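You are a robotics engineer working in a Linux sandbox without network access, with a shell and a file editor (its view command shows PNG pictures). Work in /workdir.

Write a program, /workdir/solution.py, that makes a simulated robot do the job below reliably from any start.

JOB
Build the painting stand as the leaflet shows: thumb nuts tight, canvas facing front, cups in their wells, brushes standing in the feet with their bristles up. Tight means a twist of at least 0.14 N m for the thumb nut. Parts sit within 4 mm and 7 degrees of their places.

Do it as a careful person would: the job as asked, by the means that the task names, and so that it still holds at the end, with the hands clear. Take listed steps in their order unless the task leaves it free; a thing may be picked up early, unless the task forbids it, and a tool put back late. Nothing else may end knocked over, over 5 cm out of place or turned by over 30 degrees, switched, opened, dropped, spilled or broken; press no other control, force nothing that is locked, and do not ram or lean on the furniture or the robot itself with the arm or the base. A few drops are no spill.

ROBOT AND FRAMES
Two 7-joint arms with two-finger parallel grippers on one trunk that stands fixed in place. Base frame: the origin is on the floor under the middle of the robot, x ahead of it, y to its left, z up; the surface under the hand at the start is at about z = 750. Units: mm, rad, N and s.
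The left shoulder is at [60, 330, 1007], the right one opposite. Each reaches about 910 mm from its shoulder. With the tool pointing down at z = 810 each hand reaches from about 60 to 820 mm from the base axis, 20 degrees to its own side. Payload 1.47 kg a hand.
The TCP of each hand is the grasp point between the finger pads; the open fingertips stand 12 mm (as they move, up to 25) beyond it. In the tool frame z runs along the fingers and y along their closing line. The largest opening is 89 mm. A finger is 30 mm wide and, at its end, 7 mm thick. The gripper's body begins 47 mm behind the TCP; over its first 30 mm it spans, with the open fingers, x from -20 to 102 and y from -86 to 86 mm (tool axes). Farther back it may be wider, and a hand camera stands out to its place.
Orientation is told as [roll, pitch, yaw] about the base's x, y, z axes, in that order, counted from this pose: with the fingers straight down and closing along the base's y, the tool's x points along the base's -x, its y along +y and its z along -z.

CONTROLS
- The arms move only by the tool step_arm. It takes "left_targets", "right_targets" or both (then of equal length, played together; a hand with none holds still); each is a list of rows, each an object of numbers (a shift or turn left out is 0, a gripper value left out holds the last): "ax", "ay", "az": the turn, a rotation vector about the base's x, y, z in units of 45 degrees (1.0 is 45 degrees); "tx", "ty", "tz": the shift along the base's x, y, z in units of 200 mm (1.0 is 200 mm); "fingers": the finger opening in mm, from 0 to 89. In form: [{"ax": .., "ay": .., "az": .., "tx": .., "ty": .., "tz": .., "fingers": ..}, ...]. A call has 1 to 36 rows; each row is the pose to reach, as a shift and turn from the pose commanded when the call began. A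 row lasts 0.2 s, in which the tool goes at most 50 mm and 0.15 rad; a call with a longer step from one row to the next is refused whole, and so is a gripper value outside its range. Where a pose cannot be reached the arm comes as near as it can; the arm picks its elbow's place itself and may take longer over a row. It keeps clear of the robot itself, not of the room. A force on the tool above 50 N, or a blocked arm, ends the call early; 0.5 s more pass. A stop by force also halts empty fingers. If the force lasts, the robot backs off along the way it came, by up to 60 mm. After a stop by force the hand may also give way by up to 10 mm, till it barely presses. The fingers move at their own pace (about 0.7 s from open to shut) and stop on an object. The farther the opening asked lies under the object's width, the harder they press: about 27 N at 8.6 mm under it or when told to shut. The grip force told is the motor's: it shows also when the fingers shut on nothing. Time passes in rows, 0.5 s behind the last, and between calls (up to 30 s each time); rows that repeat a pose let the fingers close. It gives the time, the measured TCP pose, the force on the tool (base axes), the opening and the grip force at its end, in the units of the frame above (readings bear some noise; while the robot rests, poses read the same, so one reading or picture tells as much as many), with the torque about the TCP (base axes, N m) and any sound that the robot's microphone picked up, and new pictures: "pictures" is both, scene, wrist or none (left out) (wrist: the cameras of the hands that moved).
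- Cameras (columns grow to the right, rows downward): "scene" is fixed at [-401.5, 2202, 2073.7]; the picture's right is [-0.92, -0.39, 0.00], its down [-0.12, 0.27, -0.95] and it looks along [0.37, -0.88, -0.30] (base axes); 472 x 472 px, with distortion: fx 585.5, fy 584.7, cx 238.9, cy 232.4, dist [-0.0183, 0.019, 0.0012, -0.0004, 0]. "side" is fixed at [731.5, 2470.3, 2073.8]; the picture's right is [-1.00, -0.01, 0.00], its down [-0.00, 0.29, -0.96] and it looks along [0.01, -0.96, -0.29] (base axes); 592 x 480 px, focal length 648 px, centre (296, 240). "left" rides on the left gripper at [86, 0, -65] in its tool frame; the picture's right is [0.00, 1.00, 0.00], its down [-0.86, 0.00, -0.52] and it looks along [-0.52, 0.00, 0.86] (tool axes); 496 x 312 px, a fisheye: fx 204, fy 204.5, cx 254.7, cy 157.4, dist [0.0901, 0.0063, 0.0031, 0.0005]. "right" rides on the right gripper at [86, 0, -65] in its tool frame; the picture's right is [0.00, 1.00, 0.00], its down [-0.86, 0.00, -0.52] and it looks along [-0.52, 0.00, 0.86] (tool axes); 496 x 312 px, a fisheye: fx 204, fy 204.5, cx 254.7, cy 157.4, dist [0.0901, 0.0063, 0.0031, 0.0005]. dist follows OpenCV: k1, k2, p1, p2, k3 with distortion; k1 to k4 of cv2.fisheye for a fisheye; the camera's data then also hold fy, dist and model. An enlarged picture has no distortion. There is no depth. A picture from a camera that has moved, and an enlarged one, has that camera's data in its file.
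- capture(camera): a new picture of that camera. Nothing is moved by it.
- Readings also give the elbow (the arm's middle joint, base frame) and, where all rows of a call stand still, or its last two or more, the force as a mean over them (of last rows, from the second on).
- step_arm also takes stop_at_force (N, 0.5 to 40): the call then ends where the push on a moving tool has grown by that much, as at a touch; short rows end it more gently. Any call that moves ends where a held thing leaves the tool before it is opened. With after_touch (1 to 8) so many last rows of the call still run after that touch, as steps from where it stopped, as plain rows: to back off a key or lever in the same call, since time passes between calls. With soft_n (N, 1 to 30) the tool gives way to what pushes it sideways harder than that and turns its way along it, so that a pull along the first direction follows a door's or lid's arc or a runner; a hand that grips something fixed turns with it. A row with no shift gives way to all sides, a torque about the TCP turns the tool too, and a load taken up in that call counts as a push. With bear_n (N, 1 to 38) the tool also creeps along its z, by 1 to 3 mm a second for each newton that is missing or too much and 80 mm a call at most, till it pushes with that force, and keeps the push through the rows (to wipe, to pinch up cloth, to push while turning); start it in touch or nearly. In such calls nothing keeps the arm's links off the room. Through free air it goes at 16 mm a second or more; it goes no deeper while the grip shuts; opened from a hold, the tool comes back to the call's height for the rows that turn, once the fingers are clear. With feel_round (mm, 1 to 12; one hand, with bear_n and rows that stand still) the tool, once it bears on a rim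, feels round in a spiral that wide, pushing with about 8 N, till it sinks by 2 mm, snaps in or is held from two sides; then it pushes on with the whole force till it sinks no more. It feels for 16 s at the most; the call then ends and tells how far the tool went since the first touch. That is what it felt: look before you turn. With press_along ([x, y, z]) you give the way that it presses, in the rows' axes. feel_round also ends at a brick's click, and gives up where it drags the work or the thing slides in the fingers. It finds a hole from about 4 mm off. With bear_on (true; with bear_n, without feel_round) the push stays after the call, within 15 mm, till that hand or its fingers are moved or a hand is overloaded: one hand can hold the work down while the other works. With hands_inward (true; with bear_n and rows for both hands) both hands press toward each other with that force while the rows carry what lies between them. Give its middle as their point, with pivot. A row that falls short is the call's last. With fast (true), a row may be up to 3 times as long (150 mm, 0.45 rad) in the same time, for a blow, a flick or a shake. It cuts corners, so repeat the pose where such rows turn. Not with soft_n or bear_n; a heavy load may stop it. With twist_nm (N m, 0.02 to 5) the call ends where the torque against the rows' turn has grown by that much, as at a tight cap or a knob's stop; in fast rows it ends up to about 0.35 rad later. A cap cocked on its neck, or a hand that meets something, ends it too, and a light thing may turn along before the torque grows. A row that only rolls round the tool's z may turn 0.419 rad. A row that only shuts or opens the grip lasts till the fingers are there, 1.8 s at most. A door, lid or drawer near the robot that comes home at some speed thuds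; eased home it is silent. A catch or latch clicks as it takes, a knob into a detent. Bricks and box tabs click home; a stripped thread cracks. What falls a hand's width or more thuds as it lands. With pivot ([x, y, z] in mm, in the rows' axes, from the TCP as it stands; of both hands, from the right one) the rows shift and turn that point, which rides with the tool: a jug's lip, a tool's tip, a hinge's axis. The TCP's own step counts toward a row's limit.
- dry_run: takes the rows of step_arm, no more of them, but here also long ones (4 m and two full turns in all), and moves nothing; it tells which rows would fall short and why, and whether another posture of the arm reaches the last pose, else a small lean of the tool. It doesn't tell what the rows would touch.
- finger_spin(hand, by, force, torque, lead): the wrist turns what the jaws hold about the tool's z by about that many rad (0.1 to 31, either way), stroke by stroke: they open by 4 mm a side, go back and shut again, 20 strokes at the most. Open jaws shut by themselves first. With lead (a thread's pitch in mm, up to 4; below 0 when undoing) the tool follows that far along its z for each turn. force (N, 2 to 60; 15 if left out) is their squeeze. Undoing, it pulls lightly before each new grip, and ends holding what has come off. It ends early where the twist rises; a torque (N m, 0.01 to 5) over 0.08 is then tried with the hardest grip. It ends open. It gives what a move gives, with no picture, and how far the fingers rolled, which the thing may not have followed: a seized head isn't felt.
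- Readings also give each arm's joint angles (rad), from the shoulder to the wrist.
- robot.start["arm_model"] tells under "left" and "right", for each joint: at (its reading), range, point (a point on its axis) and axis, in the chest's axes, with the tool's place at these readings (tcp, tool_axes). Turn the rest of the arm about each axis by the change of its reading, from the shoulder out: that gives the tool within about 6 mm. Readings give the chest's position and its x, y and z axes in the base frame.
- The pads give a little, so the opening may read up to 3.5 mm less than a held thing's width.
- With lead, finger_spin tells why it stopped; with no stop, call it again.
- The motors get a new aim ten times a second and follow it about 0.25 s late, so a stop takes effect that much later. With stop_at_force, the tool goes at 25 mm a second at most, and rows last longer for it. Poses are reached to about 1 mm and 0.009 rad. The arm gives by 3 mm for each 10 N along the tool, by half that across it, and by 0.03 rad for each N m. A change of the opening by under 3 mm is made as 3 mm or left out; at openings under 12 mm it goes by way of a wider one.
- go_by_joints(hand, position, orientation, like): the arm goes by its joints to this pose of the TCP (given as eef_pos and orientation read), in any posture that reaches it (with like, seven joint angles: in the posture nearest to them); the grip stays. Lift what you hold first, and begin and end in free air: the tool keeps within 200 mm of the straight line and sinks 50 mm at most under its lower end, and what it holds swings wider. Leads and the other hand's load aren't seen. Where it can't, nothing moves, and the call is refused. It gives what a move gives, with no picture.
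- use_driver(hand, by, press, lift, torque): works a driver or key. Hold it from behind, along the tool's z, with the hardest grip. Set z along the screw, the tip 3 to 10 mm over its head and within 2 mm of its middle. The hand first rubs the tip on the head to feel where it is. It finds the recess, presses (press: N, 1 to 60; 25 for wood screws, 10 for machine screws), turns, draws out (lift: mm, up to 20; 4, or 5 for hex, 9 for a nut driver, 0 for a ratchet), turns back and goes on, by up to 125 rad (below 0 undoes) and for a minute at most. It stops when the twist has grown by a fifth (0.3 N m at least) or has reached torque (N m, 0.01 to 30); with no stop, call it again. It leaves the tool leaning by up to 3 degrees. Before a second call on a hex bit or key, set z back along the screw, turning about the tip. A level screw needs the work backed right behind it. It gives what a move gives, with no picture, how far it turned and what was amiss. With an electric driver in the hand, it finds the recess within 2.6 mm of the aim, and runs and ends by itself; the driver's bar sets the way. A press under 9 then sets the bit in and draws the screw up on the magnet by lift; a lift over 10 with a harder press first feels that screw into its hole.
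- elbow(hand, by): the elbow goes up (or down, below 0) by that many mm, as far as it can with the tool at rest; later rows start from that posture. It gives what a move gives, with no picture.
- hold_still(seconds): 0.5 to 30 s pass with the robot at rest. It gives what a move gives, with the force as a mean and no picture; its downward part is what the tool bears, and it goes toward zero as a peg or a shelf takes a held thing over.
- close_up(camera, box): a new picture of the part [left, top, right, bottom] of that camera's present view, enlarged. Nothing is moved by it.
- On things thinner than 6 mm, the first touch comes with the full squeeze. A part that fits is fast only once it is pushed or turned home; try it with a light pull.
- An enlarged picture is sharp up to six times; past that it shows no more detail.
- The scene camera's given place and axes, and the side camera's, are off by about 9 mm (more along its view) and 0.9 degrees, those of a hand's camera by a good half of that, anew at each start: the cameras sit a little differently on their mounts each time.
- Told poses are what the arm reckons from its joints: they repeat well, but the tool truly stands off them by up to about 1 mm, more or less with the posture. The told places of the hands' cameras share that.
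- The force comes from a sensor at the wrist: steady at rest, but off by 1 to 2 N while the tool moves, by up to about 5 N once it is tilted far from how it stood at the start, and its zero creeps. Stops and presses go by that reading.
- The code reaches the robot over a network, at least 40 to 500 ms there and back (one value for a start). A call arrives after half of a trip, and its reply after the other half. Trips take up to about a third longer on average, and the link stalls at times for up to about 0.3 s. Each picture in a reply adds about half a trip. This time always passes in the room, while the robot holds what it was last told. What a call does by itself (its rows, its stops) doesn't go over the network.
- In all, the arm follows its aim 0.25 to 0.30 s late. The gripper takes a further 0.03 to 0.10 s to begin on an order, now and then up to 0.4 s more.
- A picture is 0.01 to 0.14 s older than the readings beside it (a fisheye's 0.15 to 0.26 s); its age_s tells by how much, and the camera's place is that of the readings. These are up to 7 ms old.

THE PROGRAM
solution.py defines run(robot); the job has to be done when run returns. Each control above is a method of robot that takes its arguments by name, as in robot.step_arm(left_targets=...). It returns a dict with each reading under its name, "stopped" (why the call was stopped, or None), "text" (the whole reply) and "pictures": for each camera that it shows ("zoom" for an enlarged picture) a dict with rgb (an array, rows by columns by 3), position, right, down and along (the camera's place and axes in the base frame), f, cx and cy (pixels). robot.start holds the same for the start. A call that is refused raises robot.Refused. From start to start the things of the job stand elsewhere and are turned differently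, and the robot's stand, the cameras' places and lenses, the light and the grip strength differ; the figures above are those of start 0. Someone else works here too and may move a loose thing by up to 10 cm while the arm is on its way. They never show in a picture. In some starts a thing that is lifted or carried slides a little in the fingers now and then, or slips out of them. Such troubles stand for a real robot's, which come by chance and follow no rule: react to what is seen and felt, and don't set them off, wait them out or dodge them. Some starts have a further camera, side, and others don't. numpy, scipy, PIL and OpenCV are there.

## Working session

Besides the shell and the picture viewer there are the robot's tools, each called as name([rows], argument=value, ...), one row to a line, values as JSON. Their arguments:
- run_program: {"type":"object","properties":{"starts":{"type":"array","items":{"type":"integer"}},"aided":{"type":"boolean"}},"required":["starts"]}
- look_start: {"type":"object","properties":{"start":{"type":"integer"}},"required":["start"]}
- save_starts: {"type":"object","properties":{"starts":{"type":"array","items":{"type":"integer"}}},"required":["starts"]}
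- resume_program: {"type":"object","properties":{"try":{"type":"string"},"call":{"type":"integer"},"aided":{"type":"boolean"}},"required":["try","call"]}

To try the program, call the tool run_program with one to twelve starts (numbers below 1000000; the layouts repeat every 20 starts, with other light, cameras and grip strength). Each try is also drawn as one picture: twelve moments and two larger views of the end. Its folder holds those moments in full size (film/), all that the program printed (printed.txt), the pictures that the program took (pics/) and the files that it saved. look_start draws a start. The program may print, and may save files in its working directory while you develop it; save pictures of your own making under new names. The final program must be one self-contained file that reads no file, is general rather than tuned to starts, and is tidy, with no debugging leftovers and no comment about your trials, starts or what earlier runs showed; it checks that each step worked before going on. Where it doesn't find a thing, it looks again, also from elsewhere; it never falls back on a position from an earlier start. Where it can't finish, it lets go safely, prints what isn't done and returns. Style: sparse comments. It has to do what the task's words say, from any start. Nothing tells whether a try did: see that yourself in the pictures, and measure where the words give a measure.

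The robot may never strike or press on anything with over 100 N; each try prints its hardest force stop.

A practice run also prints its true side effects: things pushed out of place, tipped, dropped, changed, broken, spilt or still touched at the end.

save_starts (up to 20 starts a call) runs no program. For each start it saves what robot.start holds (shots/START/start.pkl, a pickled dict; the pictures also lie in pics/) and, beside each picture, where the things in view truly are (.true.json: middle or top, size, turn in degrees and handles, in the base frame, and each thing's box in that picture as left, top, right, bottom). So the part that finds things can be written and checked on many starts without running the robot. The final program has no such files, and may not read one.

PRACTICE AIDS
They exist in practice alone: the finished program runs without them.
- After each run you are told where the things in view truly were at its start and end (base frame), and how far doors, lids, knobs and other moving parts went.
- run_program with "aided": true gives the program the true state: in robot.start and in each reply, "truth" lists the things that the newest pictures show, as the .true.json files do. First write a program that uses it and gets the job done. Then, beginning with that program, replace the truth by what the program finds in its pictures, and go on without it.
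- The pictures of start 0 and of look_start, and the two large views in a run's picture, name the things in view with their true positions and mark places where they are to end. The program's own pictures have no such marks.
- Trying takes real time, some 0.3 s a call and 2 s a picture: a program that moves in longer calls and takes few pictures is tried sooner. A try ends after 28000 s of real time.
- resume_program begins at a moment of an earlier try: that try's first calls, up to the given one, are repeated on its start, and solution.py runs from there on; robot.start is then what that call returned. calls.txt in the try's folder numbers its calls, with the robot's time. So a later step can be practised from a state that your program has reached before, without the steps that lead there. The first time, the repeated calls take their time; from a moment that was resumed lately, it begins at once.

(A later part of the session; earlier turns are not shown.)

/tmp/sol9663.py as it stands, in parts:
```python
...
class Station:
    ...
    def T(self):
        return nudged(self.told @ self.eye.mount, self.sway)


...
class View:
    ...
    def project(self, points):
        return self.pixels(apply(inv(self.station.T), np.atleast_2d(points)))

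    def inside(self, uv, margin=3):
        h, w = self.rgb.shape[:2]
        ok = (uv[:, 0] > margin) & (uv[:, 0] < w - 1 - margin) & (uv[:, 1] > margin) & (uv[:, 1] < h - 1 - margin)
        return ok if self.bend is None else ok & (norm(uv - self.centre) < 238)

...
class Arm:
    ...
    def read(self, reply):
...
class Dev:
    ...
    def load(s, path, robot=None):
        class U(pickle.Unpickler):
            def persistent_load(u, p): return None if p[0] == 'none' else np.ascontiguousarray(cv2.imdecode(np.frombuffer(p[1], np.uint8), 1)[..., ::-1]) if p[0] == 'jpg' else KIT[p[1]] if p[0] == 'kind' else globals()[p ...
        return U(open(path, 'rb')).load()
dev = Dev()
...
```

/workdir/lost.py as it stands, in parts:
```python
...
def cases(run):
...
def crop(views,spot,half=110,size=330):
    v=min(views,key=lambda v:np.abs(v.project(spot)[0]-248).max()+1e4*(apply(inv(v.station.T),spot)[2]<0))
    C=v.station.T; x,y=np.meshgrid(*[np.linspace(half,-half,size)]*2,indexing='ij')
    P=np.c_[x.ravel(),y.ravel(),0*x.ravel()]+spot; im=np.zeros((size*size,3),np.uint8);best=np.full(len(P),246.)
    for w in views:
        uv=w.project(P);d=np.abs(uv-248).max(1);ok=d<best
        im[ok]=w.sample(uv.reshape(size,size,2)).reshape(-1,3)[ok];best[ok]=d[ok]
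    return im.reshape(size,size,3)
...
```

```bash
cd /workdir && cat src/70_act.py src/75_shift.py
```

```text
# ---------------------------------------------------------------- handling

SWAY = 1.5, 0.005
LEAN, GIVE = 3.0, 0.18


class Lost(Trouble):
    """A part is not where it was thought to be."""

    def __init__(self, part, how):
        super().__init__(f'the {part.kind.name} {how}')
        self.part = part


def check_grip(plan):
    arm = plan.arm
    if arm.width < plan.shut + 2:
        arm.load = None
        raise Lost(plan.part, 'is not between the fingers')


def take(plan):
    """Looks at the part once more from just before it, grips it and lifts it."""
    arm, part, rig = plan.arm, plan.part, plan.arm.rig
    if plan.giver:
        take(plan.giver)
        travel(arm.other, plan.giver.put)
        check_grip(plan.giver)
        part.inspected = measure(arm.other, part.place[None], False, 5)
        plan.start = part.T
    else:
        park(arm.other)
    travel(arm, plan.pick)
    open_up(arm)
    other_hand = hand_boxes(arm.other.width).at(arm.other.T)
    touch = apply(plan.start @ plan.grasp, tip_of(plan.width) * Z)
    views = arm.close_ups(np.r_[part.boxes.corners(), around(touch, 30)], around(touch, 22))
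    sigma = (3, 3, 0.2, 0.001, 0.001, 0.03) if part.flat else (3, 3, 2, 0.03, 0.03, 0.03)
    body = Body(part.kind, plan.start, sigma, shaded=True)
    body.traces = fit([body], views, rig.blind(part) + other_hand + part.kind.props_at(plan.start), 5)
    dev.draw('take', body.traces, views)
    dev.keep('take', (plan, views))
    dev.log('take', part.kind.name, twist_between(plan.start, body.T) * dev.K, body.score)
    if body.score < (0.35 if part.inspected else 0.6):
        part.sure = False
        raise Lost(part, 'is not where it was') if part.inspected or body.score < 0.3 else Trouble(f'the {part.kind.name} lies askew')
    part.T = plan.start = body.T
    at = part.T @ plan.grasp
    if hand_boxes(plan.width, GAPE).at(at).gap(Room(arm, [part]).things + other_hand) < -0.7:
        raise Trouble(f'there is no room to grip the {part.kind.name} there')
    arm.rows([pose(plan.pick_way) @ at] * 2, fingers=plan.width + GAPE)
    arm.move(pose(0.4 * plan.pick_way) @ at, 12)
    arm.move(at, stop_at_force=7)
    dev.log('down', 'stopped' if 'stopped in' in dev.text else None, twist_between(at, arm.T) * dev.K, arm.force)
    part.sure = part.inspected = False
    if norm(arm.T[:3, 3] - at[:3, 3]) > 2.5:
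        arm.move(pose(plan.pick_way) @ at)
        raise Trouble(f'the fingers met something on their way to the {part.kind.name}')
    arm.grip(plan.shut)
    dev.log('gripped', arm.width, arm.force, arm.torque)
    if not plan.shut + 2 < arm.width < plan.width + 2.5:
        arm.grip(max(arm.width, plan.width) + GAPE)
        arm.move(pose(plan.pick_way) @ at)
        raise Trouble(f'the fingers did not close on the {part.kind.name} as they should')
    arm.load, arm.hold = part, inv(arm.T) @ part.T
    arm.hold[1, 3] = inv(plan.grasp)[1, 3]
    part.flat = False
    if plan.giver:
        let_go(plan.giver)
        park(arm.other)
    else:
        arm.move(raised(arm.aim, part.lift), 15)
    dev.log('lifted', arm.width, arm.force, arm.torque)
    check_grip(plan)


def watch(arm, hosts, spots, postures):
    """Brings the other hand's camera to where it shows the spots best; tells whether it could."""
    rig, other = arm.rig, arm.other
    spot = spots.mean(0)
    eyes = spot + sphere_of_eyes((15, 30, 48), np.array([160, 230]) + 0.3 * norm(spots - spot).max())
    room = Room(other, postures=postures)
    eyes = eyes[room.boxes.distance(eyes).min(1) > 35]
    hand = hand_boxes(arm.width).at(arm.T)
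    cost = norm(eyes - spot) / 150 + 0.001 * norm(eyes - other.chain.point[0])
    for group in ([arm.load], hosts):
        seen = sum(in_sight(p, spots, 30, eyes, rig.blind(p) + hand) for p in group)
        cost -= 1.5 * np.log((seen + 1) / (seen.max() + 1))
    own = unit(spot - apply(arm.T, CAMERA[:3, 3]))
    ways = unit(spot - eyes)
    cost += 2 * (ways @ own) ** 2 + 1.5 * (unit(ways[:, :2]) @ own[:2]) ** 2
    return visit(other, vantages(other, spot, eyes, cost, room, spots))


def both_views(arm, groups, watched):
    views = arm.close_ups(*groups)
    if arm.station:
        arm.station.firm = True
    if watched:
        views += arm.other.close_ups(*groups)
        if arm.other.station:
            arm.other.station.firm = False
            arm.other.station.blind = blind_boxes(arm.other.width).at(arm.other.T) + hand_boxes(arm.width).at(arm.T)
    return views


def fit_with(rig, spots, shape, T, sigma, axes, views, blind, reach, firmly):
    """Fits a part together with the built parts near the spots, each of which is tied to those that it sits on.
    If firmly, the part stays at T till the rest has settled. Gives its body, and theirs by part."""
    parts = [p for p in rig.parts if p.built and p.boxes.distance(spots).min() < 70]
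    for part in parts:
        parts += [host for host in part.hosts if host not in parts]
    stand = {p: Body(p.kind, p.T, p.kind.play, shaded=True) for p in parts}
    for part, body in stand.items():
        body.ties = [(stand[host], inv(host.home) @ part.home) for host in part.hosts] or [(None, part.home)]
    blind = rig.blind(*blind, *parts)
    if firmly:
        fit([Body(shape, T, 0.004 * np.array(sigma), axes, True), *stand.values()], views, blind, reach, SWAY)
    body = Body(shape, T, sigma, axes, True)
    body.traces = fit([body, *stand.values()], views, blind, 1.3 if firmly else reach, SWAY)
    body.worth += 0.02 * firmly * body.count
    return body, stand


def shift_stand(rig, stand):
    """Takes these built parts to be where they were seen, and the others to sit as they should."""
    for part in sorted((p for p in rig.parts if p.built), key=lambda p: bool(p.hosts)):
        move = rig.beam.T @ inv(rig.beam.home) if part.hosts else np.eye(4)
        part.T = stand[part].T if part in stand else move @ part.home


def measure(arm, spots, watched, reach):
    """Finds how the held part sits in the fingers and where the stand is near the spots; tells whether it saw the part."""
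    rig, part = arm.rig, arm.load
    groups = [around(spot, 22) for spot in spots] + [np.r_[part.boxes.corners(), around(spots.mean(0), 60)]]
    views = both_views(arm, groups, watched)
    dev.keep('measure', (arm, spots, views, reach))
    shape = part.kind.scaled((arm.width / 16, 1, 1)) if part.kind.name == 'canvas' else part.kind
    play = (1, 0.2, 1, 0.002, 0.02, 0.002), arm.T[:3, :3]
    fits = [fit_with(rig, spots, shape, part.T, *play, views, [part], reach, True)]
    if fits[0][0].score < 0.88:
        fits.append(fit_with(rig, spots, shape, part.T, *play, views, [part], max(reach, 4), False))
    plain = max((held for held, _ in fits), key=lambda b: b.worth)
    if plain.score < 0.72:
        pads = arm.T @ pose((tip_of(arm.width) - 10) * Z)
        slides = ([pose((x, 0, z)) for x in (0, -7, 7) for z in (0, -7, 7)] + [spin(t * X) for t in (-0.1, 0.1)]
                  + [spin(t * Y) for t in (-0.4, -0.2, -0.08, 0.08, 0.2, 0.4)])
        poses = [pads @ slide @ inv(pads) @ part.T for slide in slides] + [raised(part.T, -far) for far in (14, 20)]
        rivals = [Body(shape, T, *play, True) for T in poses]
        for rival in rivals:
            fit([rival], views, rig.blind(part), 6)
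        best = max(rivals, key=lambda b: (b.count > 0.6 * plain.count, b.worth))
        rival, stand = fit_with(rig, spots, shape, best.T, *play, views, [part], 3, False)
        rival.worth -= 0.04 * rival.count + 8
        if rival.count > 0.6 * plain.count and rival.score > 0.5:
            fits.append((rival, stand))
    held, stand = max(fits, key=lambda f: f[0].worth)
    dev.draw('measure', held.traces, views, len(groups))
    dev.log('measure', [round(float(f[0].score), 2) for f in fits], *[f'{p.kind.name} {(twist_between(p.T, b.T) * dev.K).round(1)} {b.score:.2f}' for p, b in [(part, held), *stand.items()]], (views[-1].station.sway * dev.K).round(1) if watched else '')
    shift_stand(rig, stand)
    if held.score > 0.4:
        part.T, arm.hold = held.T, inv(arm.T) @ held.T
    return held.score > 0.4


def sink(arm, depth, marks, force):
    """Lowers the tool by the depth or till it meets something, slowly near the marks where it may."""
    steps = [0.0]
    while steps[-1] < depth:
        free = min((mark - 3.5 - steps[-1] for mark in marks if mark + 3.5 > steps[-1]), default=0)
        steps.append(min(steps[-1] + np.clip(free, 0.8, 10), depth))
    arm.rest()
    return arm.rows([raised(arm.aim, -step) for step in steps[1:]], stop_at_force=force)


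def feel(arm, radius, twist, zero):
    """Leans lightly on the held part and leads it round a slow spiral, twisting it a little, till it sinks.
    zero is the force that is read in free air."""
    start, centre, top, t, path = arm.aim, arm.load.place.copy(), arm.T[2, 3], 0.0, []
    while (r := 0.5 + 0.14 * t) < radius:
        move = pose(centre + (r * np.cos(t), r * np.sin(t), 0), turn(twist * np.sin(0.8 * len(path)) * Z))
        path.append(move @ pose(-centre) @ start)
        t += 0.42 / r
    for piece in [path[k:k + 4] for k in range(0, len(path), 4)] + [between(path[-1], start, 0.5)]:
        arm.rows([raised(T, arm.aim[2, 3] - T[2, 3]) for T in piece], bear_n=max(LEAN + zero[2], 1), press_along=[0, 0, -1])
        dev.log('   feel', arm.T[:3, 3] - start[:3, 3], arm.force - zero)
        if arm.T[2, 3] < top - 2.5:
            break
    arm.rest()
    arm.move(pose(GIVE * (arm.force - zero)) @ arm.aim)


def let_go(plan):
    arm = plan.arm
    if arm.width < plan.width + GAPE - 3:
        arm.grip(plan.width + GAPE)
    arm.load = None
    arm.move(pose(plan.put_way) @ arm.aim, 12)
    open_up(arm)


def free_spots(rig, part, T):
    """Poses like T at which the part would rest on a clear piece of the board, the handiest first."""
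    others = Boxes.join([rig.props] + [p.boxes for p in rig.parts if p is not part])
    flat = laid_flat(part.kind, T, rig.middle[2])
    poses = np.array([pose(np.r_[rig.middle[:2] + (x, y) - flat[:2, 3], 0]) @ flat
                      for x in range(-100, 101, 20) for y in range(-380, 381, 20)])
    corners = placed(part.kind.solid, poses).corners().reshape(len(poses), -1, 3)[..., :2] - rig.middle[:2]
    gaps = gaps_at(part.kind.solid, poses, others, 60).min(1)
    cost = norm(poses[:, :2, 3] - (450, 0)) / 6 - gaps
    cost[(gaps < 14) | (np.abs(corners) > (118, 405)).any((1, 2))] = np.inf
    while np.isfinite(cost).any():
        best = poses[cost.argmin()]
        apart = norm(poses[:, :2, 3] - best[:2, 3])
        cost += np.where(apart < 50, np.inf, np.maximum(300 - apart, 0) / 4)
        yield best


def set_down(plan):
    """Puts the held part on the board at the plan's goal."""
    arm, part, rig = plan.arm, plan.part, plan.arm.rig
    travel(arm, plan.put)
    check_grip(plan)
    measure(arm, part.place[None], False, 5)
    arm.move(raised(plan.goal, 6) @ inv(arm.hold))
    sink(arm, 9, [6], 3)
    let_go(plan)
    views = arm.close_ups(np.r_[part.boxes.corners(), around(part.place, 30)])
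    body = settled(part.kind, laid_flat(part.kind, part.T, rig.middle[2]), views, rig.blind(part), 5, None, FLAT)
    dev.draw('set_down', body.traces, views)
    dev.log('set down', twist_between(plan.goal, body.T) * dev.K, body.score)
    part.T, part.flat, part.sure = body.T, True, body.score > 0.6


def put_aside(plan):
    """Takes the held part away from the stand and lays it on the board."""
    arm, part, rig = plan.arm, plan.part, plan.arm.rig
    check_grip(plan)
    if plan.stroke and norm(part.place[:2] - plan.goal[:2, 3]) < 30:
        arm.move(raised(arm.aim, max(plan.goal[2, 3] + plan.stroke + HOVER - part.place[2], 0)), 8)
    park(arm.other)
    room, like = Room(arm, [part], []), plan.goal if plan.giver else plan.start
    for drop, yaw in itertools.product((0, 6, 14), (0, 90, -90, 180)):
        for goal in itertools.islice(free_spots(rig, part, spin(yaw * DEG * Z) @ like), 8):
            aside = Plan(arm, part, plan.start, inv(arm.hold), plan.width, raised(goal, drop), 0.0)
            if aside.can_put(room, arm.q):
                return set_down(aside)
    raise Trouble(f'there is no place to put the {part.kind.name} down')


def unload(plan):
    """Lowers the held part right where it is till it touches, and lets go."""
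    arm = plan.arm
    sink(arm, 400, [500], 4)
    plan.put_way, plan.part.sure = 45 * unit(Z - arm.T[:3, 2]), False
    let_go(plan)


# ---------------------------------------------------------------- parts that lie awkwardly

FIST = hand_boxes(0)
FIST_ROOM = np.where(np.arange(len(FIST)) < 4, 1.5, 5)
CLASP, DRAG = 9.0, 4.0


@contextlib.contextmanager
def imagined(part, T):
    real, part.T = part.T, T
    try:
        yield
    finally:
        part.T = real


def resting_poses(rig, part):
    """Poses in which the part can rest on the free board, the upright ones first."""
    kind, ups = part.kind, []
    size = kind.high - kind.low
    for up in (Z, X, -X, Y, -Y, -Z):
        steady = size[up == 0].min() > 0.1 * abs(size @ up)
        if steady and not any(S[:3, :3] @ up @ other > 0.99 for S in kind.turns for other in ups):
            ups.append(up)
            way = kind.way(up_to(up))
            spots = [free_spots(rig, part, spin((yaw * DEG - np.arctan2(way[1], way[0])) * Z) @ up_to(up))
                     for yaw in ((0,) if kind.round and up[2] else (90, 0, 270, 180, 45, 135))]
            yield from itertools.islice((T for T in itertools.chain(*itertools.zip_longest(*spots)) if T is not None),
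                                        6 if len(spots) == 1 else 12)


def detour(rig, part, goal, stroke):
    """A plan to set the part down where and how it can be taken anew for its seat; or None."""
    for stop in resting_poses(rig, part):
        with imagined(part, stop):
            onward = best_plan(rig, part, goal, stroke)
        if onward and (plan := best_plan(rig, part, stop) or best_plan(rig, part, raised(stop, 6))):
            return plan
    return None


def free_grasps(part, T, lifts, things, fancy):
    """A varied choice of the grasps for which there is room with the part at T, the best first: poses, widths, costs."""
    grasps, widths, middles, base = grasps_of(part.kind)
    turns = np.array(part.kind.turns[::max(len(part.kind.turns) // 4, 1)])
    held = turns[:, None] @ grasps
    costs = (base + leaning(T @ turns, grasps) + fancy(held, middles @ turns[:, :3, :3].transpose(0, 2, 1))).ravel()
    held, widths = held.reshape(-1, 4, 4), np.tile(widths, len(turns))
    for lift in lifts:
        k = np.nonzero(costs < 20)[0]
        costs[k] += hand_costs(raised(T @ held[k], lift), widths[k], things) / len(lifts)
    k = np.argsort(costs)[:(costs < 20).sum()]
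    depths = (held[k, :3, 3] * held[k, :3, 2]).sum(1)
    keys = np.c_[held[k, :3, :3].reshape(-1, 9) / 0.5, held[k, :3, 3] / 25, depths / 2.5].round()
    k = k[np.sort(np.unique(keys, axis=0, return_index=True)[1])[:300]]
    return held[k], widths[k], costs[k]


def can_meet(giver, plan, rooms):
    """Finds a pose in the air at which the part can change hands; tells whether there is one."""
    rig, both = plan.arm.rig, (giver, plan)
    apart = apply(giver.grasp, -120 * Z) - apply(plan.grasp, -120 * Z)
    across = spin(-giver.arm.side * 90 * DEG * X) @ up_to(unit(apart))
    places = np.array([pose((x, 0, rig.middle[2] + z), turn(t * DEG * Y)) @ across
                       for x, z in ((rig.middle[0] - 40, 380), (420, 340)) for t in range(0, 360, 45)])
    costs = sum(reachable(p.arm, places @ p.grasp, rooms[p.arm], p.arm.q)[1].min(1) for p in both)
    for T in places[np.argsort(costs)[:min(np.isfinite(costs).sum(), 4)]]:
        giver.goal = plan.start = T
        giver.put_way, plan.pick_way = (-45 * (T @ p.grasp)[:3, 2] for p in both)
        giver.put = posture_for(rooms[giver.arm], [T @ giver.grasp, pose(giver.put_way) @ T @ giver.grasp], giver.pick)
        plan.pick = posture_for(rooms[plan.arm], [pose(plan.pick_way) @ T @ plan.grasp, T @ plan.grasp], plan.put)
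        if giver.put is not None and plan.pick is not None:
            body = Boxes.join([plan.part.kind.solid] + [hand_boxes(OPEN).at(p.grasp) for p in both]).at(T)
            if body.gap(rooms[plan.arm].things) > 20 and Room(plan.arm, [plan.part], [giver.put]).links(plan.pick[None])[0] > 12:
                return True
    return False


def handover(rig, part, goal, stroke):
    """A plan in which one hand picks the part up and passes it to the other for its seat; or None."""
    rooms = {arm: Room(arm, [part], []) for arm in rig.arms}
    things = rooms[rig.arms[0]].things
    picks, widths, costs = free_grasps(part, part.T, (0, LIFT), things, lambda *_: 0)
    puts = free_grasps(part, goal, np.linspace(0, stroke, int(stroke / 45) + 2), things, part.kind.fancy)
    pairs = []
    for grasp, width, cost in zip(*puts) if len(picks) else ():
        taker = Boxes.join(hand_boxes(width, GAPE).at(grasp @ pose(-back * Z)) for back in (0, 15, 30, 45))
        total = cost + costs + hand_costs(picks, widths, taker.grown(0.8))
        pairs += [(total[k], picks[k], widths[k], grasp, width) for k in np.argsort(total)[:3] if np.isfinite(total[k])]
    for (cost, *pair), arm in itertools.product(sorted(pairs, key=lambda p: p[0])[:40], nearest_first(rig, part.place)):
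        giver = Plan(arm, part, part.T, *pair[:2], None, 0.0)
        plan = Plan(arm.other, part, None, *pair[2:], goal, stroke)
        if giver.can_pick(rooms[arm]) and plan.can_put(rooms[plan.arm], plan.arm.q) and can_meet(giver, plan, rooms):
            plan.giver, plan.cost = giver, cost
            return plan
    return None


def rollers(part, out, frames):
    """Tool poses that keep the side of the shut fingers flat against the end that faces out, and turn with it."""
    for share, camera in itertools.product((0.35, 0.28, 0.43, 0.2, 0.5, 0.58), (-1, 1)):
        along = unit(cross(out, cross(out, (1 - share) * frames[0, 2, :3] + share * frames[-1, 2, :3])))
        yield frames @ pose(out * (part.kind.high + 15.5) + (2.5 - tip_of(0)) * along,
                            np.c_[camera * out, cross(along, camera * out), along])


def pivots(part, out, frames):
    """Tool poses that keep a corner of the shut fingers against the end that faces out, and let it turn."""
    way = unit(frames[0, :3, :3] @ out * (1, 1, 0))
    for tilt, yaw in itertools.product((0, 20, -20), (165, 195, 15, -15)):
        R = turn(tilt * DEG * way) @ turn(11 * DEG * cross(Z, way)) @ turn(yaw * DEG * Z) @ np.c_[way, cross(-Z, way), -Z]
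        tips = FIST[[0, 1]].corners() @ R.T
        yield np.array([pose(apply(T, out * part.kind.high) - tips[(tips @ way).argmin()] + 0.1 * abs(tilt) * Z, R) for T in frames])


def followed(room, paths):
    """Those of the shut hand's paths that the arm can go, each with its postures."""
    for poses in paths:
        poses = np.array([raised(poses[0], LIFT), *poses, raised(poses[-1], 2 * LIFT)])
        if (gaps_at(FIST.grown((3, 0, 0)), poses, room.things, 6) > FIST_ROOM).all():
            q = posture_for(room, list(poses), room.arm.q)
            if q is not None:
                yield poses[1:-1], room.arm.chain.follow(poses, q[None])[0][0]


def clasp_plan(rig, part):
    """How both hands can clasp a canvas that lies flat, too wide for one hand, and roll it up on edge:
    its poses, its axis, and per arm the tool's poses and the first posture. Or None."""
    kind, start = part.kind, part.T
    if kind.name != 'canvas' or abs(start[2, 0]) < 0.85:
        return None
    rooms = [Room(arm, [part], []) for arm in rig.arms]
    ways = [(axis, pose(shift * X) @ start @ spin(roll * DEG * axis)) for shift in (0, -40, 40)
            for axis in (Y, -Y, Z, -Z) for roll in (90, -90) if start[1, :3] @ axis > 0.2]
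    for axis, rolled in sorted(ways, key=lambda way: -round(way[1][2, 2])):
        rolled = laid_flat(kind, rolled, rig.ground(rolled[:3, 3]))
        frames = np.array([start] + through([start, raised(start, 35), raised(rolled, 25), rolled], 12))
        if gaps_at(kind.solid, frames[2:], rooms[0].things, 2).min() < 0.5:
            continue
        for styles in ((pivots, rollers), (rollers, pivots))[::-1 if part.place[1] > rig.middle[1] else 1]:
            left, right = (list(itertools.islice(followed(room, style(part, room.arm.side * axis, frames)), 3))
                           for room, style in zip(rooms, styles))
            for (A, p), (B, q) in itertools.product(left, right):
                if all(FIST.at(a).gap(FIST.at(b)) > 10 for a, b in zip(A, B)) and all(
                        Room(rig.arms[0], [part], [q[k]]).links(p[k, None])[0] > 8 for k in range(0, len(p), 2)):
                    return frames, axis, (A, B), (p[0], q[0])
    return None


def roll_over(rig, part):
    """Rolls the part up between both hands; tells whether there was a way to."""
    plan = clasp_plan(rig, part)
    if plan is None:
        return False
    frames, axis, paths, first = plan
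    way, right = part.T[:3, :3] @ axis, rig.arms[1]
    dev.log('roll', part.kind.name, part.place, frames[-1][2, :3], axis, *[p[k, :3, 2] for p in paths for k in (0, -1)])
    for arm in rig.arms:
        park(arm)
    for arm, q in zip(rig.arms, first):
        arm.grip(0)
        travel(arm, q)
    part.sure = part.flat = False
    for arm, poses in zip(rig.arms, paths):
        beside = pose(3 * arm.side * way) @ poses[0]
        arm.move(raised(beside, 20))
        arm.move(beside, stop_at_force=6)
        dev.log('beside', twist_between(beside, arm.T) * dev.K, arm.force)
    rows = {f'{arm.name}_targets': [row_for(part.T, T @ inv(poses[0]) @ part.T) for T in [poses[0]] * 8 + list(poses)]
            for arm, poses in zip(rig.arms, paths)}
    right.call('step_arm', **rows, pivot=(part.place - right.T[:3, 3]).tolist(), bear_n=CLASP, hands_inward=True)
    dev.log('rolled', *[twist_between(p[-1], a.T) * dev.K for a, p in zip(rig.arms, paths)], *[a.force for a in rig.arms], dev.text[:300])
    part.T = frames[-1]
    right.call('step_arm', **{f'{arm.name}_targets': [row_for(part.T, pose(far * arm.side * way) @ part.T) for far in (1, 2, 4, 7)]
                              for arm in rig.arms})
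    for arm in rig.arms:
        arm.aim = arm.T.copy()
        arm.move(raised(arm.aim, 2 * LIFT))
        open_up(arm)
    return True


def roomier(rig, part, things):
    """Level shifts that would slide the part to where it can be gripped, or else has more room; the best first."""
    shifts = np.array([far * np.array([np.cos(t), np.sin(t), 0]) for far in (25, 50, 90, 140) for t in np.arange(0, 360, 15) * DEG])
    corners = part.boxes.corners()
    floor = corners[:, 2].min()
    flat = part.kind.solid.at(laid_flat(part.kind, part.T, floor + 2))
    column = Boxes.join(flat.at(pose(z * Z)) for z in (0, 30, 60, 100))
    sides = things[(things.corners().reshape(-1, 8, 3)[..., 2].max(1) > floor + 4)]
    start = flat.gap(sides)
    costs = []
    for shift in np.r_[shifts, [np.zeros(3)]]:
        ends = corners + shift
        blocked = gaps_at(flat, np.array(between(np.eye(4), pose(shift), 8)), sides).min() < min(start, 2) - 0.5
        split = len({rig.ground(corner) for corner in ends}) > 1
        room = np.minimum(column.at(pose(shift)).gaps(sides, 60).reshape(4, -1).min(1), (25, 40, 60, 60)).mean()
        costs.append(np.inf if blocked or ends[:, 0].min() < min(corners[:, 0].min(), rig.middle[0] - TABLE_X + 15)
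                     else 15 * split - room + norm(shift) / 25 + norm(ends.mean(0)[:2] - (450, 0)) / 15)
    order = [k for k in np.argsort(costs[:-1])[:14] if np.isfinite(costs[k])]
    for k in order:
        with imagined(part, laid_flat(part.kind, pose(shifts[k]) @ part.T, max(map(rig.ground, corners + shifts[k])))):
            freed = best_plan(rig, part, part.T) or clasp_plan(rig, part)
        if freed:
            yield shifts[k]
    yield from (shifts[k] for k in order if costs[k] < costs[-1] - 3)


def fist_turns(way):
    """Turns of the shut hand, upright ones first, each with the lowest spot of its fingertips."""
    for tilt, bearing, yaw in itertools.product((0, 20, 40), range(0, 360, 45), (90, 270, 0, 180)):
        if tilt or not bearing:
            R = turn(tilt * DEG * turn(bearing * DEG * Z) @ way) @ turn(yaw * DEG * Z) @ np.c_[way, cross(-Z, way), -Z]
            ends = FIST[[0, 1]].corners() @ R.T
            yield R, ends[ends[:, 2] < ends[:, 2].min() + 0.5].mean(0)


def on_top(rig, part, shift):
    """Tool poses that put the shut fingertips on top of the part."""
    way = part.kind.way(part.T) * np.ptp(part.boxes.corners() @ part.kind.way(part.T))
    for offset in (0, 0.25, -0.25, 0.42, -0.42) if norm(way) > 60 else (0,):
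        spots = part.place + offset * way + np.arange(80, -40, -0.5)[:, None] * Z
        for spot in spots[part.boxes.distance(spots).min(1) < 1.5][:1]:
            yield from (pose(spot - tip, R) for R, tip in fist_turns(unit(way)))


def behind(rig, part, shift):
    """Tool poses that put the shut fingertips on the ground just behind the part."""
    spots = part.place - np.arange(170, 0, -3)[:, None] * unit(shift)
    spots[:, 2] = [max(map(rig.ground, around(spot, 12))) + 1.5 for spot in spots]
    for R, tip in fist_turns(unit(shift)):
        poses = np.array([pose(spot - tip, R) for spot in spots])
        near = gaps_at(FIST, poses, part.boxes, 4).min(1) < 3
        if near.any() and not near[0]:
            yield poses[near.argmax() - 1]


def slide(rig, part):
    """Slides the part with shut fingers to where it has more room; tells whether there was a way to.
    Pushing it from behind and drawing it along from on top take turns."""
    rooms = [Room(arm, [part], []) for arm in nearest_first(rig, part.place)]
    things = rooms[0].things
    rig.slides += 1
    for shift in roomier(rig, part, things):
        for touches in (behind, on_top) if rig.slides % 2 else (on_top, behind):
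            free = np.array(list(touches(rig, part, shift))).reshape(-1, 4, 4)
            stroke = shift + 5 * unit(shift) * (touches is behind)
            for step in [LIFT * Z, stroke + LIFT * Z, *np.linspace(0 * Z, stroke, 6)]:
                free = free[(gaps_at(FIST, pose(step) @ free, things, 6) > FIST_ROOM).all(1)]
            for at, room in itertools.product(free[:16], rooms):
                arm = room.arm
                q = posture_for(room, [raised(at, LIFT), at, pose(stroke) @ at, pose(stroke + LIFT * Z) @ at], arm.q)
                if q is not None:
                    dev.log('drag', part.kind.name, arm.name, part.place, shift, at[:3, 2], touches.__name__)
                    rub(arm, q, stroke)
                    part.T = pose(shift) @ part.T
                    part.sure = part.flat = False
                    return True
    return False


def rub(arm, q, stroke):
    """Comes down from that posture with shut fingers till they touch, and leads them lightly along the stroke."""
    park(arm.other)
    arm.grip(0)
    travel(arm, q)
    arm.rest()
    zero = arm.force
    sink(arm, LIFT + 8, [LIFT - 10, LIFT - 4, LIFT + 3], 2.5)
    dev.log('touched', arm.T[:3, 3], arm.force - zero)
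    arm.rows([arm.aim] * 2 + between(arm.aim, pose(stroke) @ arm.aim, 4), bear_n=max(DRAG + zero[2], 1), press_along=[0, 0, -1])
    dev.log('dragged', arm.T[:3, 3], arm.force - zero)
    arm.move(pose(LIFT * Z - 2 * unit(stroke)) @ arm.aim, 15)
    open_up(arm)
```

```bash
cd /workdir && cat lost.py t_h.py dr.py t_rec.py t_all.sh h2.py build.py sub.py off.py; python3 dr.py 24 | head -130
```

```text
exec(open('/workdir/off.py').read())
import re
def cases(run):
    out=[]
    for d in sorted(glob.glob(f'/workdir/runs/{run:03d}_start*'),key=lambda d:int(d.split('start')[1])):
        L=open(d+'/log.txt').read().splitlines()
        for k,l in enumerate(L):
            m=re.match(r'\[(\d+) .*?\] search (\w+) \[(.*)\]',l)
            if m:
                n=int(m[1]); nxt=min([int(x[1:].split()[0]) for x in L[k+1:] if re.match(r'\[\d+ .*?\] (=====|search)',x)]+[99999])
                fs=[f for f in sorted(glob.glob(d+'/k*_survey.pkl')) if n<int(f.split('/k')[-1][:4])<=nxt]
                fo=[x for x in L[k+1:] if ' found '+m[2] in x and int(x[1:].split()[0])<=nxt][:1]
                if fs: out.append((d.split('/')[-1][:3]+'_'+d.split('start')[1]+'_'+str(n),m[2],np.array(m[3].split(),float),fs,fo))
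    return out
def crop(views,spot,half=110,size=330):
    v=min(views,key=lambda v:np.abs(v.project(spot)[0]-248).max()+1e4*(apply(inv(v.station.T),spot)[2]<0))
    C=v.station.T; x,y=np.meshgrid(*[np.linspace(half,-half,size)]*2,indexing='ij')
    P=np.c_[x.ravel(),y.ravel(),0*x.ravel()]+spot; im=np.zeros((size*size,3),np.uint8);best=np.full(len(P),246.)
    for w in views:
        uv=w.project(P);d=np.abs(uv-248).max(1);ok=d<best
        im[ok]=w.sample(uv.reshape(size,size,2)).reshape(-1,3)[ok];best[ok]=d[ok]
    return im.reshape(size,size,3)
if __name__=='__main__':
    ims=[]
    for name,kind,near,fs,fo in cases(24):
        if fo and name not in sys.argv: continue
        print(name,kind,near,len(fs))
exec(open('/workdir/lost.py').read().split("if __name__")[0])
where={'024_0_236':(544,213),'024_1_128':(548,-35),'024_1_3808':(562,-175),'024_2_1388':(618,-188),'024_3_269':(490,74),'024_4_690':(449,111),'024_4_2232':(520,-313),'024_6_115':(428,98),'024_11_230':(426,-30),'024_11_1187':(489,-176),'024_13_807':(617,-164),'024_13_2429':(478,-148),'024_13_2739':(461,100),'024_18_545':(644,-157),'024_6_748':(427,36)}
for name,kind,near,fs,fo in cases(24):
    if name in where and (len(sys.argv)<2 or name[4:] in sys.argv):
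        rig,sights=dev.load(fs[0]); t=time.process_time()
        charts=[Chart(s,rig.middle[2]+10,s[0].station.T[:2,3]-(250,230),s[0].station.T[:2,3]+(330,230)) for s in sights if s]
        blind=rig.blind(); P=hunt(KIT[kind],charts,blind+rig.props,rig.middle[2]); t=time.process_time()-t
        bs=[best_pose(KIT[kind],T,sum(sights,[]),blind,(0.4,0.0007),False) for T in P[:4]]
        print(name,kind,where[name],'%.0fs'%t,*['%s>%s %.2f/%.0f'%(T[:3,3].round().astype(int),b.T[:3,3].round().astype(int),b.score,b.count) for T,b in zip(P,bs)],flush=True)
"""python3 dr.py RUN [starts]: what followed each drop"""
import sys,glob,re
for d in sorted(glob.glob(f'runs/{int(sys.argv[1]):03d}_start*'),key=lambda d:int(d.split('start')[1])):
    if len(sys.argv)>2 and d.split('start')[1] not in sys.argv[2].split(','): continue
    cur=None;seat=None;out=[];mid=''
    for l in open(d+'/log.txt'):
        m=re.match(r'\[(\d+) (\d+)s c(\d+)\] (.*)',l)
        if not m: continue
        n,t,c,x=m.groups();w=x.split()
        f=lambda s:re.sub(r'\s+',' ',s).replace('[ ','[').replace(' ]',']').replace('. ',' ').replace('.]',']')
        if w[0]=='=====':
            if x!=seat and cur: out.append(cur);cur=None
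            seat=x
        if w[0]=='DROP': cur=f' #{n} {seat[6:]} L{float(w[3]):.0f} '+f(re.search(r'\[.*?\]',x).group())+':'
        elif cur is None: continue
        elif w[0]=='found':
            v=re.findall(r'\[(.*?)\]',x); cur+=' F(%s %s up%s %s)'%(w[1] if w[1] not in seat else '',[round(float(a)) for a in v[0].split()],[round(float(a),1) for a in v[1].split()],x.split(']')[-1].split()[0])
        elif w[0]=='inspect': cur+=' i'+x.split(']')[1].split()[0][1:]
        elif w[0]=='plan': cur+=' '+w[2][0].upper()+('' if w[3]=='direct' else '-'+w[3][:3])
        elif w[0] in('drag','roll'): cur+=' '+w[0]
        elif w[0]=='TROUBLE' and 'purpose' not in x:
            s=' <'+' '.join(w[-4:])+'>'
            if not cur.endswith(s): cur+=s
        elif w[0]=='STOPPED': cur+=' STOP'
    print(d[5:]);print('\n'.join(o.replace(', ',' ') for o in out+([cur] if cur else [])))
exec(open('/workdir/off.py').read())
import time
dev.verbose=int(os.environ.get('V',0))
for i in map(int,sys.argv[1:]):
    rig,sights=dev.load(sorted(glob.glob(f'runs/01[3-9]_start{i}/k00[6-9]*_survey.pkl'))[0]);t=time.process_time()
    rig.beam.T=pose(rig.beam.place,turn(turn_of(rig.beam.T)[2]*Z));rig.furnish()
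    found=recognise(STOCK,sights,rig)
    tr=truth(i);out=[]
    for b in found:
        n=b.shape.name;ds=[b.T[:3,3]-c for m,c in tr if m==n];d=min(ds,key=norm) if ds else np.zeros(3)
        if norm(d)>3.5 or b.score<.75 or b.lead<12 or not b.flat: out.append('%s%s %.2f/%d%s'%(n,'' if norm(d)<3.5 else '!!'+str(d.round().astype(int).tolist()),b.score,min(b.lead,999),'' if b.flat else ' up'+str(b.T[2,:3].round(1).tolist())))
    print(i,'%.0fs'%(time.process_time()-t),len(found),'MISS',[k.name for k in set(STOCK) if STOCK.count(k)>[b.shape for b in found].count(k)],' | '.join(out))
    if os.environ.get('D'):
        dev.calls=i;os.chdir('/tmp');dev.draw('rec',[t for b in found for t in b.traces],[v for v in sum(sights,[]) if any(t.view is v for b in found if b.shape.name in os.environ['D'] for t in b.traces)],4);os.chdir('/workdir')
(python3 t_rec.py 0 1 2 4 5 7 > /tmp/a.txt & python3 t_rec.py 9 12 13 14 18 19 > /tmp/b.txt; wait); cat /tmp/a.txt /tmp/b.txt
START=int(os.getcwd().split('start')[-1].split('/')[0]) if 'start' in os.getcwd() else 0
RNG=np.random.default_rng(START+int(time.time())%100000)
P_DROP=0.5
_build_in,_travel=build_in,travel
dev.drop=None; dev.dropped=set()
def build_in(plan,seat):
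    dev.drop=None
    if seat.title not in dev.dropped and plan.part.lift and not plan.giver:
        dev.dropped.add(seat.title)
        if RNG.random()<P_DROP: dev.drop=plan
    try: return _build_in(plan,seat)
    finally: dev.drop=None
def travel(arm,goal):
    plan=dev.drop
    if not(plan and arm.load): return _travel(arm,goal)
    dev.drop=None
    room=Room(arm); path=route(arm,goal,room,20) or route(arm,goal,room,8)
    if path is None: return _travel(arm,goal)
    L=0 if RNG.random()<0.2 else RNG.uniform(60,330)
    qs=np.concatenate([np.linspace(a,b,40) for a,b in zip([arm.q]+path,path)])
    Ts=arm.chain.forward(qs)[0]; s=np.r_[0,np.cumsum(norm(np.diff(Ts[:,:3,3],axis=0)))]
    L=min(L,s[-1]); k=np.searchsorted(s,L); k0=np.searchsorted(s,max(L-70,0))
    if k0>2: _travel(arm,qs[k0])
    poses=through([arm.aim,*Ts[k0+1:k+1:max((k-k0)//2,1)]],40)[-30:] if k>k0 else []
    poses=list(poses)+[poses[-1] if len(poses) else arm.aim]*3
    try:
        rows=[row_for(arm.aim,T,plan.width+12 if i>=len(poses)-5 else None) for i,T in enumerate(poses)]
        arm.call('step_arm',**{arm.name+'_targets':rows})
    except Trouble: arm.grip(plan.width+12)
    arm.aim=arm.T.copy(); arm.rest(); arm.grip(plan.shut)
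    dev.log('DROP',plan.part.kind.name,'L',float(L),'at',plan.part.place.round(),'w',arm.width)
    raise Trouble('dropped on purpose')
"""python3 build.py [final | extra.py]"""
import sys,glob,re
arg=sys.argv[1] if len(sys.argv)>1 else ''
s=''.join(open(f).read() for f in sorted(glob.glob('/workdir/src/*.py')))
if arg=='final':
    s=''.join(l for l in s.splitlines(True) if not re.match(r'\s*dev\.',l))
else:
    s+='\n\n'+open('/workdir/dev.py').read()+('\n\n'+open(arg).read() if arg else '')
open(sys.argv[2] if len(sys.argv)>2 else '/workdir/solution.py','w').write(s)
def sub(f,a,b,n=1):
    s=open('/workdir/src/'+f).read(); assert s.count(a)==n,(f,a,s.count(a))
    open('/workdir/src/'+f,'w').write(s.replace(a,b))
def between(f,a,b,new):
    s=open('/workdir/src/'+f).read(); i=s.index(a); j=s.index(b,i+1) if b else len(s)
    open('/workdir/src/'+f,'w').write(s[:i]+new+s[j:])
import os,sys,types,json,glob
os.environ['OMP_NUM_THREADS']=os.environ['OPENBLAS_NUM_THREADS']='1'
os.system('python3 /workdir/build.py "" /tmp/sol%d.py'%os.getpid());exec(compile(open('/tmp/sol%d.py'%os.getpid()).read(),'/tmp/sol%d.py'%os.getpid(),'exec'))
dev.file=None
K=(1,1,1,1e3,1e3,1e3)
NAMES={'canvas clamp':'clamp','canvas ledge':'ledge','cross foot':'foot','head rail':'rail','height block':'block','middle mast':'mast','oil dipper cup':'cup','short detail brush':'brush','small landscape canvas':'canvas','thick washer':'washer','upright post':'post'}
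def truth(i):
    seen={}
    for f in glob.glob(f'/workdir/shots/{i%20}/pics/*.true.json'):
        for t in json.load(open(f))['things']: seen[(NAMES.get(t['name'],t['name']),tuple(t['centre']))]=t
    out=[(n,np.array(c,float)) for n,c in seen]
    b=[c for n,c in out if n=='ledge'][0]+(33,-295,-7)
    return out+[('beam',b),('brush',b+(-111,0,10))]
def offline(i): return Rig(types.SimpleNamespace(start=pickle.load(open(f'/workdir/shots/{i}/start.pkl','rb'))))
024_start0
 #235 left post L139 [533 204 908]: L
 #797 left block L0 [485 -400 816]: F( [483 -402 776] up[0.0 -0.0 1.0] 0.98) R
 #889 left washer L294 [501 26 1030]: L <sit in its place> i.92 L <sit in its place> i.84 L <sit in its place> i.86 R <sit in its place> i.92 R <sit in its place> STOP
 #1425 right brush L92 [575 -30 873]: F( [590 -17 777] up[1.0 0.0 0.2] 0.98) R
024_start1
 #127 left foot L294 [529 -7 848]: R
 #776 left post L0 [603 261 814]: F( [602 259 774] up[1.0 0.0 0.0] 0.86) i.87 L
 #858 right post L111 [657 174 891]: F( [675 239 755] up[1.0 0.0 -0.0] 0.82) i.92 drag i.79 drag i.87 L
 #984 left block L233 [560 -302 975]: F( [337 -329 764] up[0.0 0.0 1.0] 0.92) L
 #1693 clamp L102 [577 -271 912]: F( [579 -276 768] up[0.0 0.0 1.0] 0.96) <has left its place>
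 #3327 left washer L93 [425 -186 878]: F( [433 -131 763] up[0.0 -0.0 1.0] 0.77) i.78 L
 #3440 right washer L273 [481 -215 1014]: F( [473 -200 770] up[0.0 -0.0 1.0] 0.87) R <the washer lies askew> i.86 R
 #3800 right cup L267 [518 -133 871]: i0.12 <is to be found> STOP
024_start2
 #303 right post L190 [706 172 961]: F( [745 202 756] up[1.0 -0.0 -0.0] 0.82) L-DET R
 #464 right block L0 [531 -382 816]: F( [531 -383 777] up[0.0 -0.0 1.0] 0.98) R
 #642 clamp L0 [625 -231 807]: F( [625 -230 769] up[0.0 0.0 1.0] 0.99) R
 #739 rail L146 [459 178 917]: F( [474 165 768] up[0.0 0.0 1.0] 0.94) L
 #832 mast L136 [584 266 912]: F( [594 297 773] up[1.0 0.0 -0.0] 0.94) L <the mast lies askew> i.86 L <not between the fingers> F( [600 301 773] up[1.0 -0.0 0.0] 0.99) L
 #1002 right washer L282 [551 -174 1021]: F( [546 -192 764] up[0.0 -0.0 1.0] 0.87) R
 #1083 left nut L104 [520 380 864]: F( [496 399 766] up[0.0 -0.0 1.0] 0.84) L
 #1170 right nut L121 [534 -228 903]: F( [534 -272 769] up[0.0 0.0 1.0] 0.89) R <the nut lies askew> i.70 L-HAN
 #1283 left cup L125 [611 -347 894]: F( [610 -349 776] up[0.0 0.0 1.0] 0.86) L
 #1387 right cup L218 [591 -156 876]: <is to be found> STOP
024_start3
 #157 right foot L134 [517 -85 850]: F( [518 -98 775] up[0.0 -0.0 1.0] 0.98) L
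 #254 left post L325 [513 151 981]: i0.23 i0.10 L
 #878 left block L0 [417 -348 817]: F( [417 -347 777] up[-0.0 -0.0 1.0] 0.96) R
 #1127 left nut L320 [526 -12 994]: F( [519 -80 769] up[0.0 -0.0 -1.0] 0.88) <has left its place>
024_start4
 #168 right foot L173 [474 -180 827]: i.97 R
 #398 right block L222 [455 -340 944]: F( [438 -427 777] up[-0.0 0.0 1.0] 0.98) R
 #483 ledge L117 [421 200 894]: F( [412 208 769] up[-0.0 0.0 1.0] 0.99) R
 #689 rail L316 [453 76 1020]: <is to be found> STOP
 #1604 right washer L148 [476 -145 1011]: i0.15 i.24 L <sit in its place> i.91 R <sit in its place> i.81 R <sit in its place> i.84 R <sit in its place> i.89 L <sit in its place> STOP
 #2017 left nut L323 [494 -240 1015]: F( [522 -336 769] up[0.0 0.0 1.0] 0.89) R
 #2231 right cup L239 [494 -263 874]: <is to be found> STOP
 #2802 left brush L0 [362 -79 813]: F( [361 -79 772] up[1.0 0.0 0.0] 0.99) L
024_start6
 #100 left foot L319 [429 98 833]: i0.72 i0.49 L <up with its place> i.93 R <far in the fingers> L <up with its place> R <sit in its place> i.88 R <far in the fingers> STOP
 #650 right foot L67 [382 -224 840]: F( [379 -243 775] up[0.0 -0.0 1.0] 0.95) L
 #735 left post L302 [415 115 1016]: i0.17 i0.17 L <sit in its place> i.03 i0.15 <is to be found> STOP
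 #1923 right brush L0 [312 18 813]: F( [311 20 773] up[1.0 0.0 0.0] 0.99) L
024_start7
 #212 left post L99 [483 183 865]: F( [479 209 768] up[1.0 0.0 0.0] 0.91) L
 #408 right block L168 [499 -310 919]: F( [353 -496 765] up[0.0 -0.0 1.0] 0.95) R
 #805 right washer L109 [403 -228 883]: F( [387 -242 764] up[0.0 -0.0 1.0] 0.87) L
 #995 left cup L291 [585 -196 958]: F( [646 -169 764] up[0.0 0.0 1.0] 0.81) R
 #1077 right cup L144 [577 -223 850]: F( [594 -215 776] up[0.0 -0.0 1.0] 0.88) R
 #1158 left brush L0 [363 -32 813]: F( [363 -30 772] up[1.0 0.0 0.0] 0.98) L
 #1258 right brush L0 [585 -29 812]: F( [587 -29 772] up[1.0 -0.0 0.0] 0.98) R
024_start9
 #106 left foot L0 [569 -129 815]: F( [569 -127 775] up[0.0 -0.0 1.0] 0.99) L
 #307 right post L155 [730 387 971]: F( [748 394 771] up[1.0 0.2 0.1] 0.87) L
 #408 left block L256 [656 -127 961]: L
 #1122 clamp L248 [651 -127 1032]: F( [662 -122 769] up[0.0 0.0 1.0] 0.97) <has left its place>
 #1274 rail L296 [555 464 1059]: F( [560 456 768] up[-0.0 -0.0 1.0] 0.94) L
 #1645 right nut L67 [548 -143 862]: F( [566 -171 769] up[0.0 -0.0 -1.0] 0.86) i.70 L <does not get tight> <has left its place>
 #2412 right cup L0 [721 -265 816]: F( [723 -264 776] up[-0.0 0.0 1.0] 0.89) R
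 #2616 right brush L90 [515 -113 806]: F( [527 -130 765] up[1.0 -0.0 -0.0] 0.98) R
024_start11
 #104 left foot L0 [418 -181 815]: F( [416 -179 775] up[0.0 -0.0 1.0] 0.99) L <stopped on its way> F( [429 -131 783] up[0.1 -0.3 1.0] 0.93) L
 #215 right foot L163 [425 -30 827]: i.09 i.35 <is to be found> STOP
 #805 right post L0 [503 359 815]: F( [504 360 775] up[1.0 0.0 -0.0] 0.89) L <stopped on its way> F( [596 277 757] up[1.0 -0.0 0.0] 0.83) L
 #980 right block L0 [400 -345 817]: F( [399 -346 777] up[-0.0 -0.0 1.0] 0.97) R
 #1186 canvas L70 [550 -129 908]: <is to be found> STOP
 #2249 rail L66 [298 320 862]: F( [273 340 762] up[0.3 -0.1 1.0] 0.97) R
 #2422 left washer L73 [343 -129 881]: F( [347 -150 771] up[0.0 -0.0 1.0] 0.92) L <the washer lies askew> i.86 L
 #2511 right washer L0 [348 -151 804]: F( [348 -151 764] up[0.0 -0.0 1.0] 0.90) L
 #3523 left cup L0 [449 -316 815]: F( [453 -317 776] up[-0.0 0.0 1.0] 1.01) L
024_start13
 #121 left foot L163 [507 -111 854]: F( [508 -149 793] up[0.2 0.2 1.0] 0.97) R
 #222 right foot L199 [525 -80 826]: i0.15 F( [467 -70 775] up[-0.0 -0.0 -1.0] 0.99) i.84 R-DET <not where it was> F( [484 21 775] up[0.0 -0.0 -1.0] 0.95) i.95 drag i.15 F( [468 -10 775] up[0.0 0.0 -1.0] 0.95) i.80 R-DET L
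 #439 left post L0 [602 310 816]: F( [603 309 775] up[1.0 0.0 0.0] 0.85) i.89 L
 #515 right post L306 [607 90 1054]: F( [647 149 769] up[1.0 0.1 -0.1] 0.88) L
 #597 left block L170 [528 -281 884]: F( [507 -253 778] up[-1.0 -0.0 -0.0] 0.94) R
 #806 canvas L208 [648 -117 1000]: <is to be found> STOP
 #1718 rail L305 [417 164 1056]: F( [407 189 768] up[-0.0 0.0 1.0] 0.99) R
 #1813 mast L135 [510 344 885]: F( [510 353 766] up[1.0 -0.0 0.0] 0.99) L
 #1890 left washer L310 [440 -20 1058]: F( [447 -63 770] up[-0.1 -0.4 0.9] 0.80) L
 #2131 right washer L177 [408 -75 980]: F( [414 -76 764] up[0.0 -0.0 1.0] 0.88) L
 #2291 right nut L214 [508 -193 980]: F( [495 -220 769] up[0.0 0.0 1.0] 0.90) R
 #2428 right cup L244 [541 -149 876]: F( [740 79 785] up[1.0 -0.0 0.0] 0.55) i.63 <gripped where it lies> i.59 <gripped where it lies> i.58 <gripped where it lies> i.73 <gripped where it lies> i.47 F( [742 84 781] up[0.1 0.1 1.0] 0.82) <gripped where it lies> STOP
 #2721 left brush L256 [462 120 874]: i.29 i.13 R
024_start16
 #178 right foot L223 [625 -130 827]: i0.70 i0.36 F( [632 -185 775] up[-0.0 0.0 -1.0] 0.87) i.96 R-DET R
 #342 right post L299 [755 41 1047]: F( [791 90 756] up[1.0 0.0 0.0] 0.86) i.92 drag i.89 <gripped where it lies> i.72 <gripped where it lies> i.72 <gripped where it lies> i.71 <gripped where it lies> STOP
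 #441 left block L0 [472 -393 809]: F( [443 -388 766] up[-1.0 0.0 -0.0] 0.88) R
 #515 left washer L177 [576 -159 941]: F( [554 -160 764] up[0.0 -0.0 1.0] 0.82) R <sit in its place> i.91 L <sit in its place> i.88 L
 #719 left nut L147 [607 291 908]: <has left its place>
 #1111 right brush L0 [738 -30 812]: F( [738 -30 772] up[1.0 -0.0 0.0] 0.95) R
024_start18
 #387 right block L267 [435 -223 969]: F( [446 -323 777] up[0.0 0.0 1.0] 0.97) R
 #464 ledge L0 [392 315 809]: F( [384 314 769] up[-0.0 -0.0 1.0] 1.00) R
 #544 canvas L253 [547 -85 1031]: <is to be found> STOP
 #1927 right washer L89 [319 -197 901]: F( [313 -190 764] up[0.0 -0.0 1.0] 0.87) L
 #2076 right nut L281 [570 356 918]: F( [605 326 760] up[-0.2 -0.6 0.8] 0.92) drag i0.53 F( [607 323 757] up[-0.0 -0.3 0.9] 0.91) L
 #2256 right cup L87 [497 -278 829]: F( [508 -311 776] up[-0.0 0.0 1.0] 0.97) R
```

```bash
cd /workdir && cat > t_p.py <<'E'
exec(open('/workdir/lost.py').read().split("if __name__")[0])
where={'024_1_3808':(562,-175),'024_2_1388':(618,-188),'024_4_2232':(520,-313),'024_13_2429':(478,-148)}
rows=[]
for name,kind,near,fs,fo in cases(24):
    if name in where:
        rig,sights=dev.load(fs[-1]); spot=np.r_[where[name],777]
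        ims=[]
        for s in sights:
            if s and any(v.inside(v.project(spot),30).all() for v in s):
                ims.append(crop(s,spot,36,288)); print(name,(s[0].station.T[:3,3]-spot).round())
        ims=(ims+[np.zeros((288,288,3),np.uint8)]*5)[:5]
        rows.append(np.hstack(ims))
Image.fromarray(np.vstack(rows)).save('v/a.png')
E
python3 t_p.py
```

```text
024_1_3808 [-69. 156. 422.]
024_1_3808 [-68. -63. 422.]
024_1_3808 [-56. 269. 410.]
024_1_3808 [-62.  19. 422.]
024_1_3808 [ -63. -243.  423.]
024_1_3808 [   8. -112.  373.]
024_1_3808 [-167.  387.  409.]
024_1_3808 [-174. -103.  422.]
024_2_1388 [-144.  103.  373.]
024_2_1388 [-84. -78. 392.]
024_2_1388 [-102.  340.  384.]
024_2_1388 [-101.   77.  392.]
024_2_1388 [-101. -181.  393.]
024_2_1388 [-172.  -41.  423.]
024_4_2232 [-40. 167. 410.]
024_4_2232 [-39. -52. 410.]
024_4_2232 [-69. 364. 412.]
024_4_2232 [-58. 107. 411.]
024_4_2232 [ -61. -149.  410.]
024_4_2232 [  9. -19. 360.]
024_4_2232 [  10. -230.  360.]
024_4_2232 [-171.   -9.  411.]
024_13_2429 [ 10. 111. 388.]
024_13_2429 [  50. -110.  418.]
024_13_2429 [ 23. 296. 422.]
024_13_2429 [ 35.  39. 418.]
024_13_2429 [  32. -218.  418.]
024_13_2429 [105. -92. 368.]
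024_13_2429 [-89. 418. 422.]
024_13_2429 [-77. -79. 419.]
```

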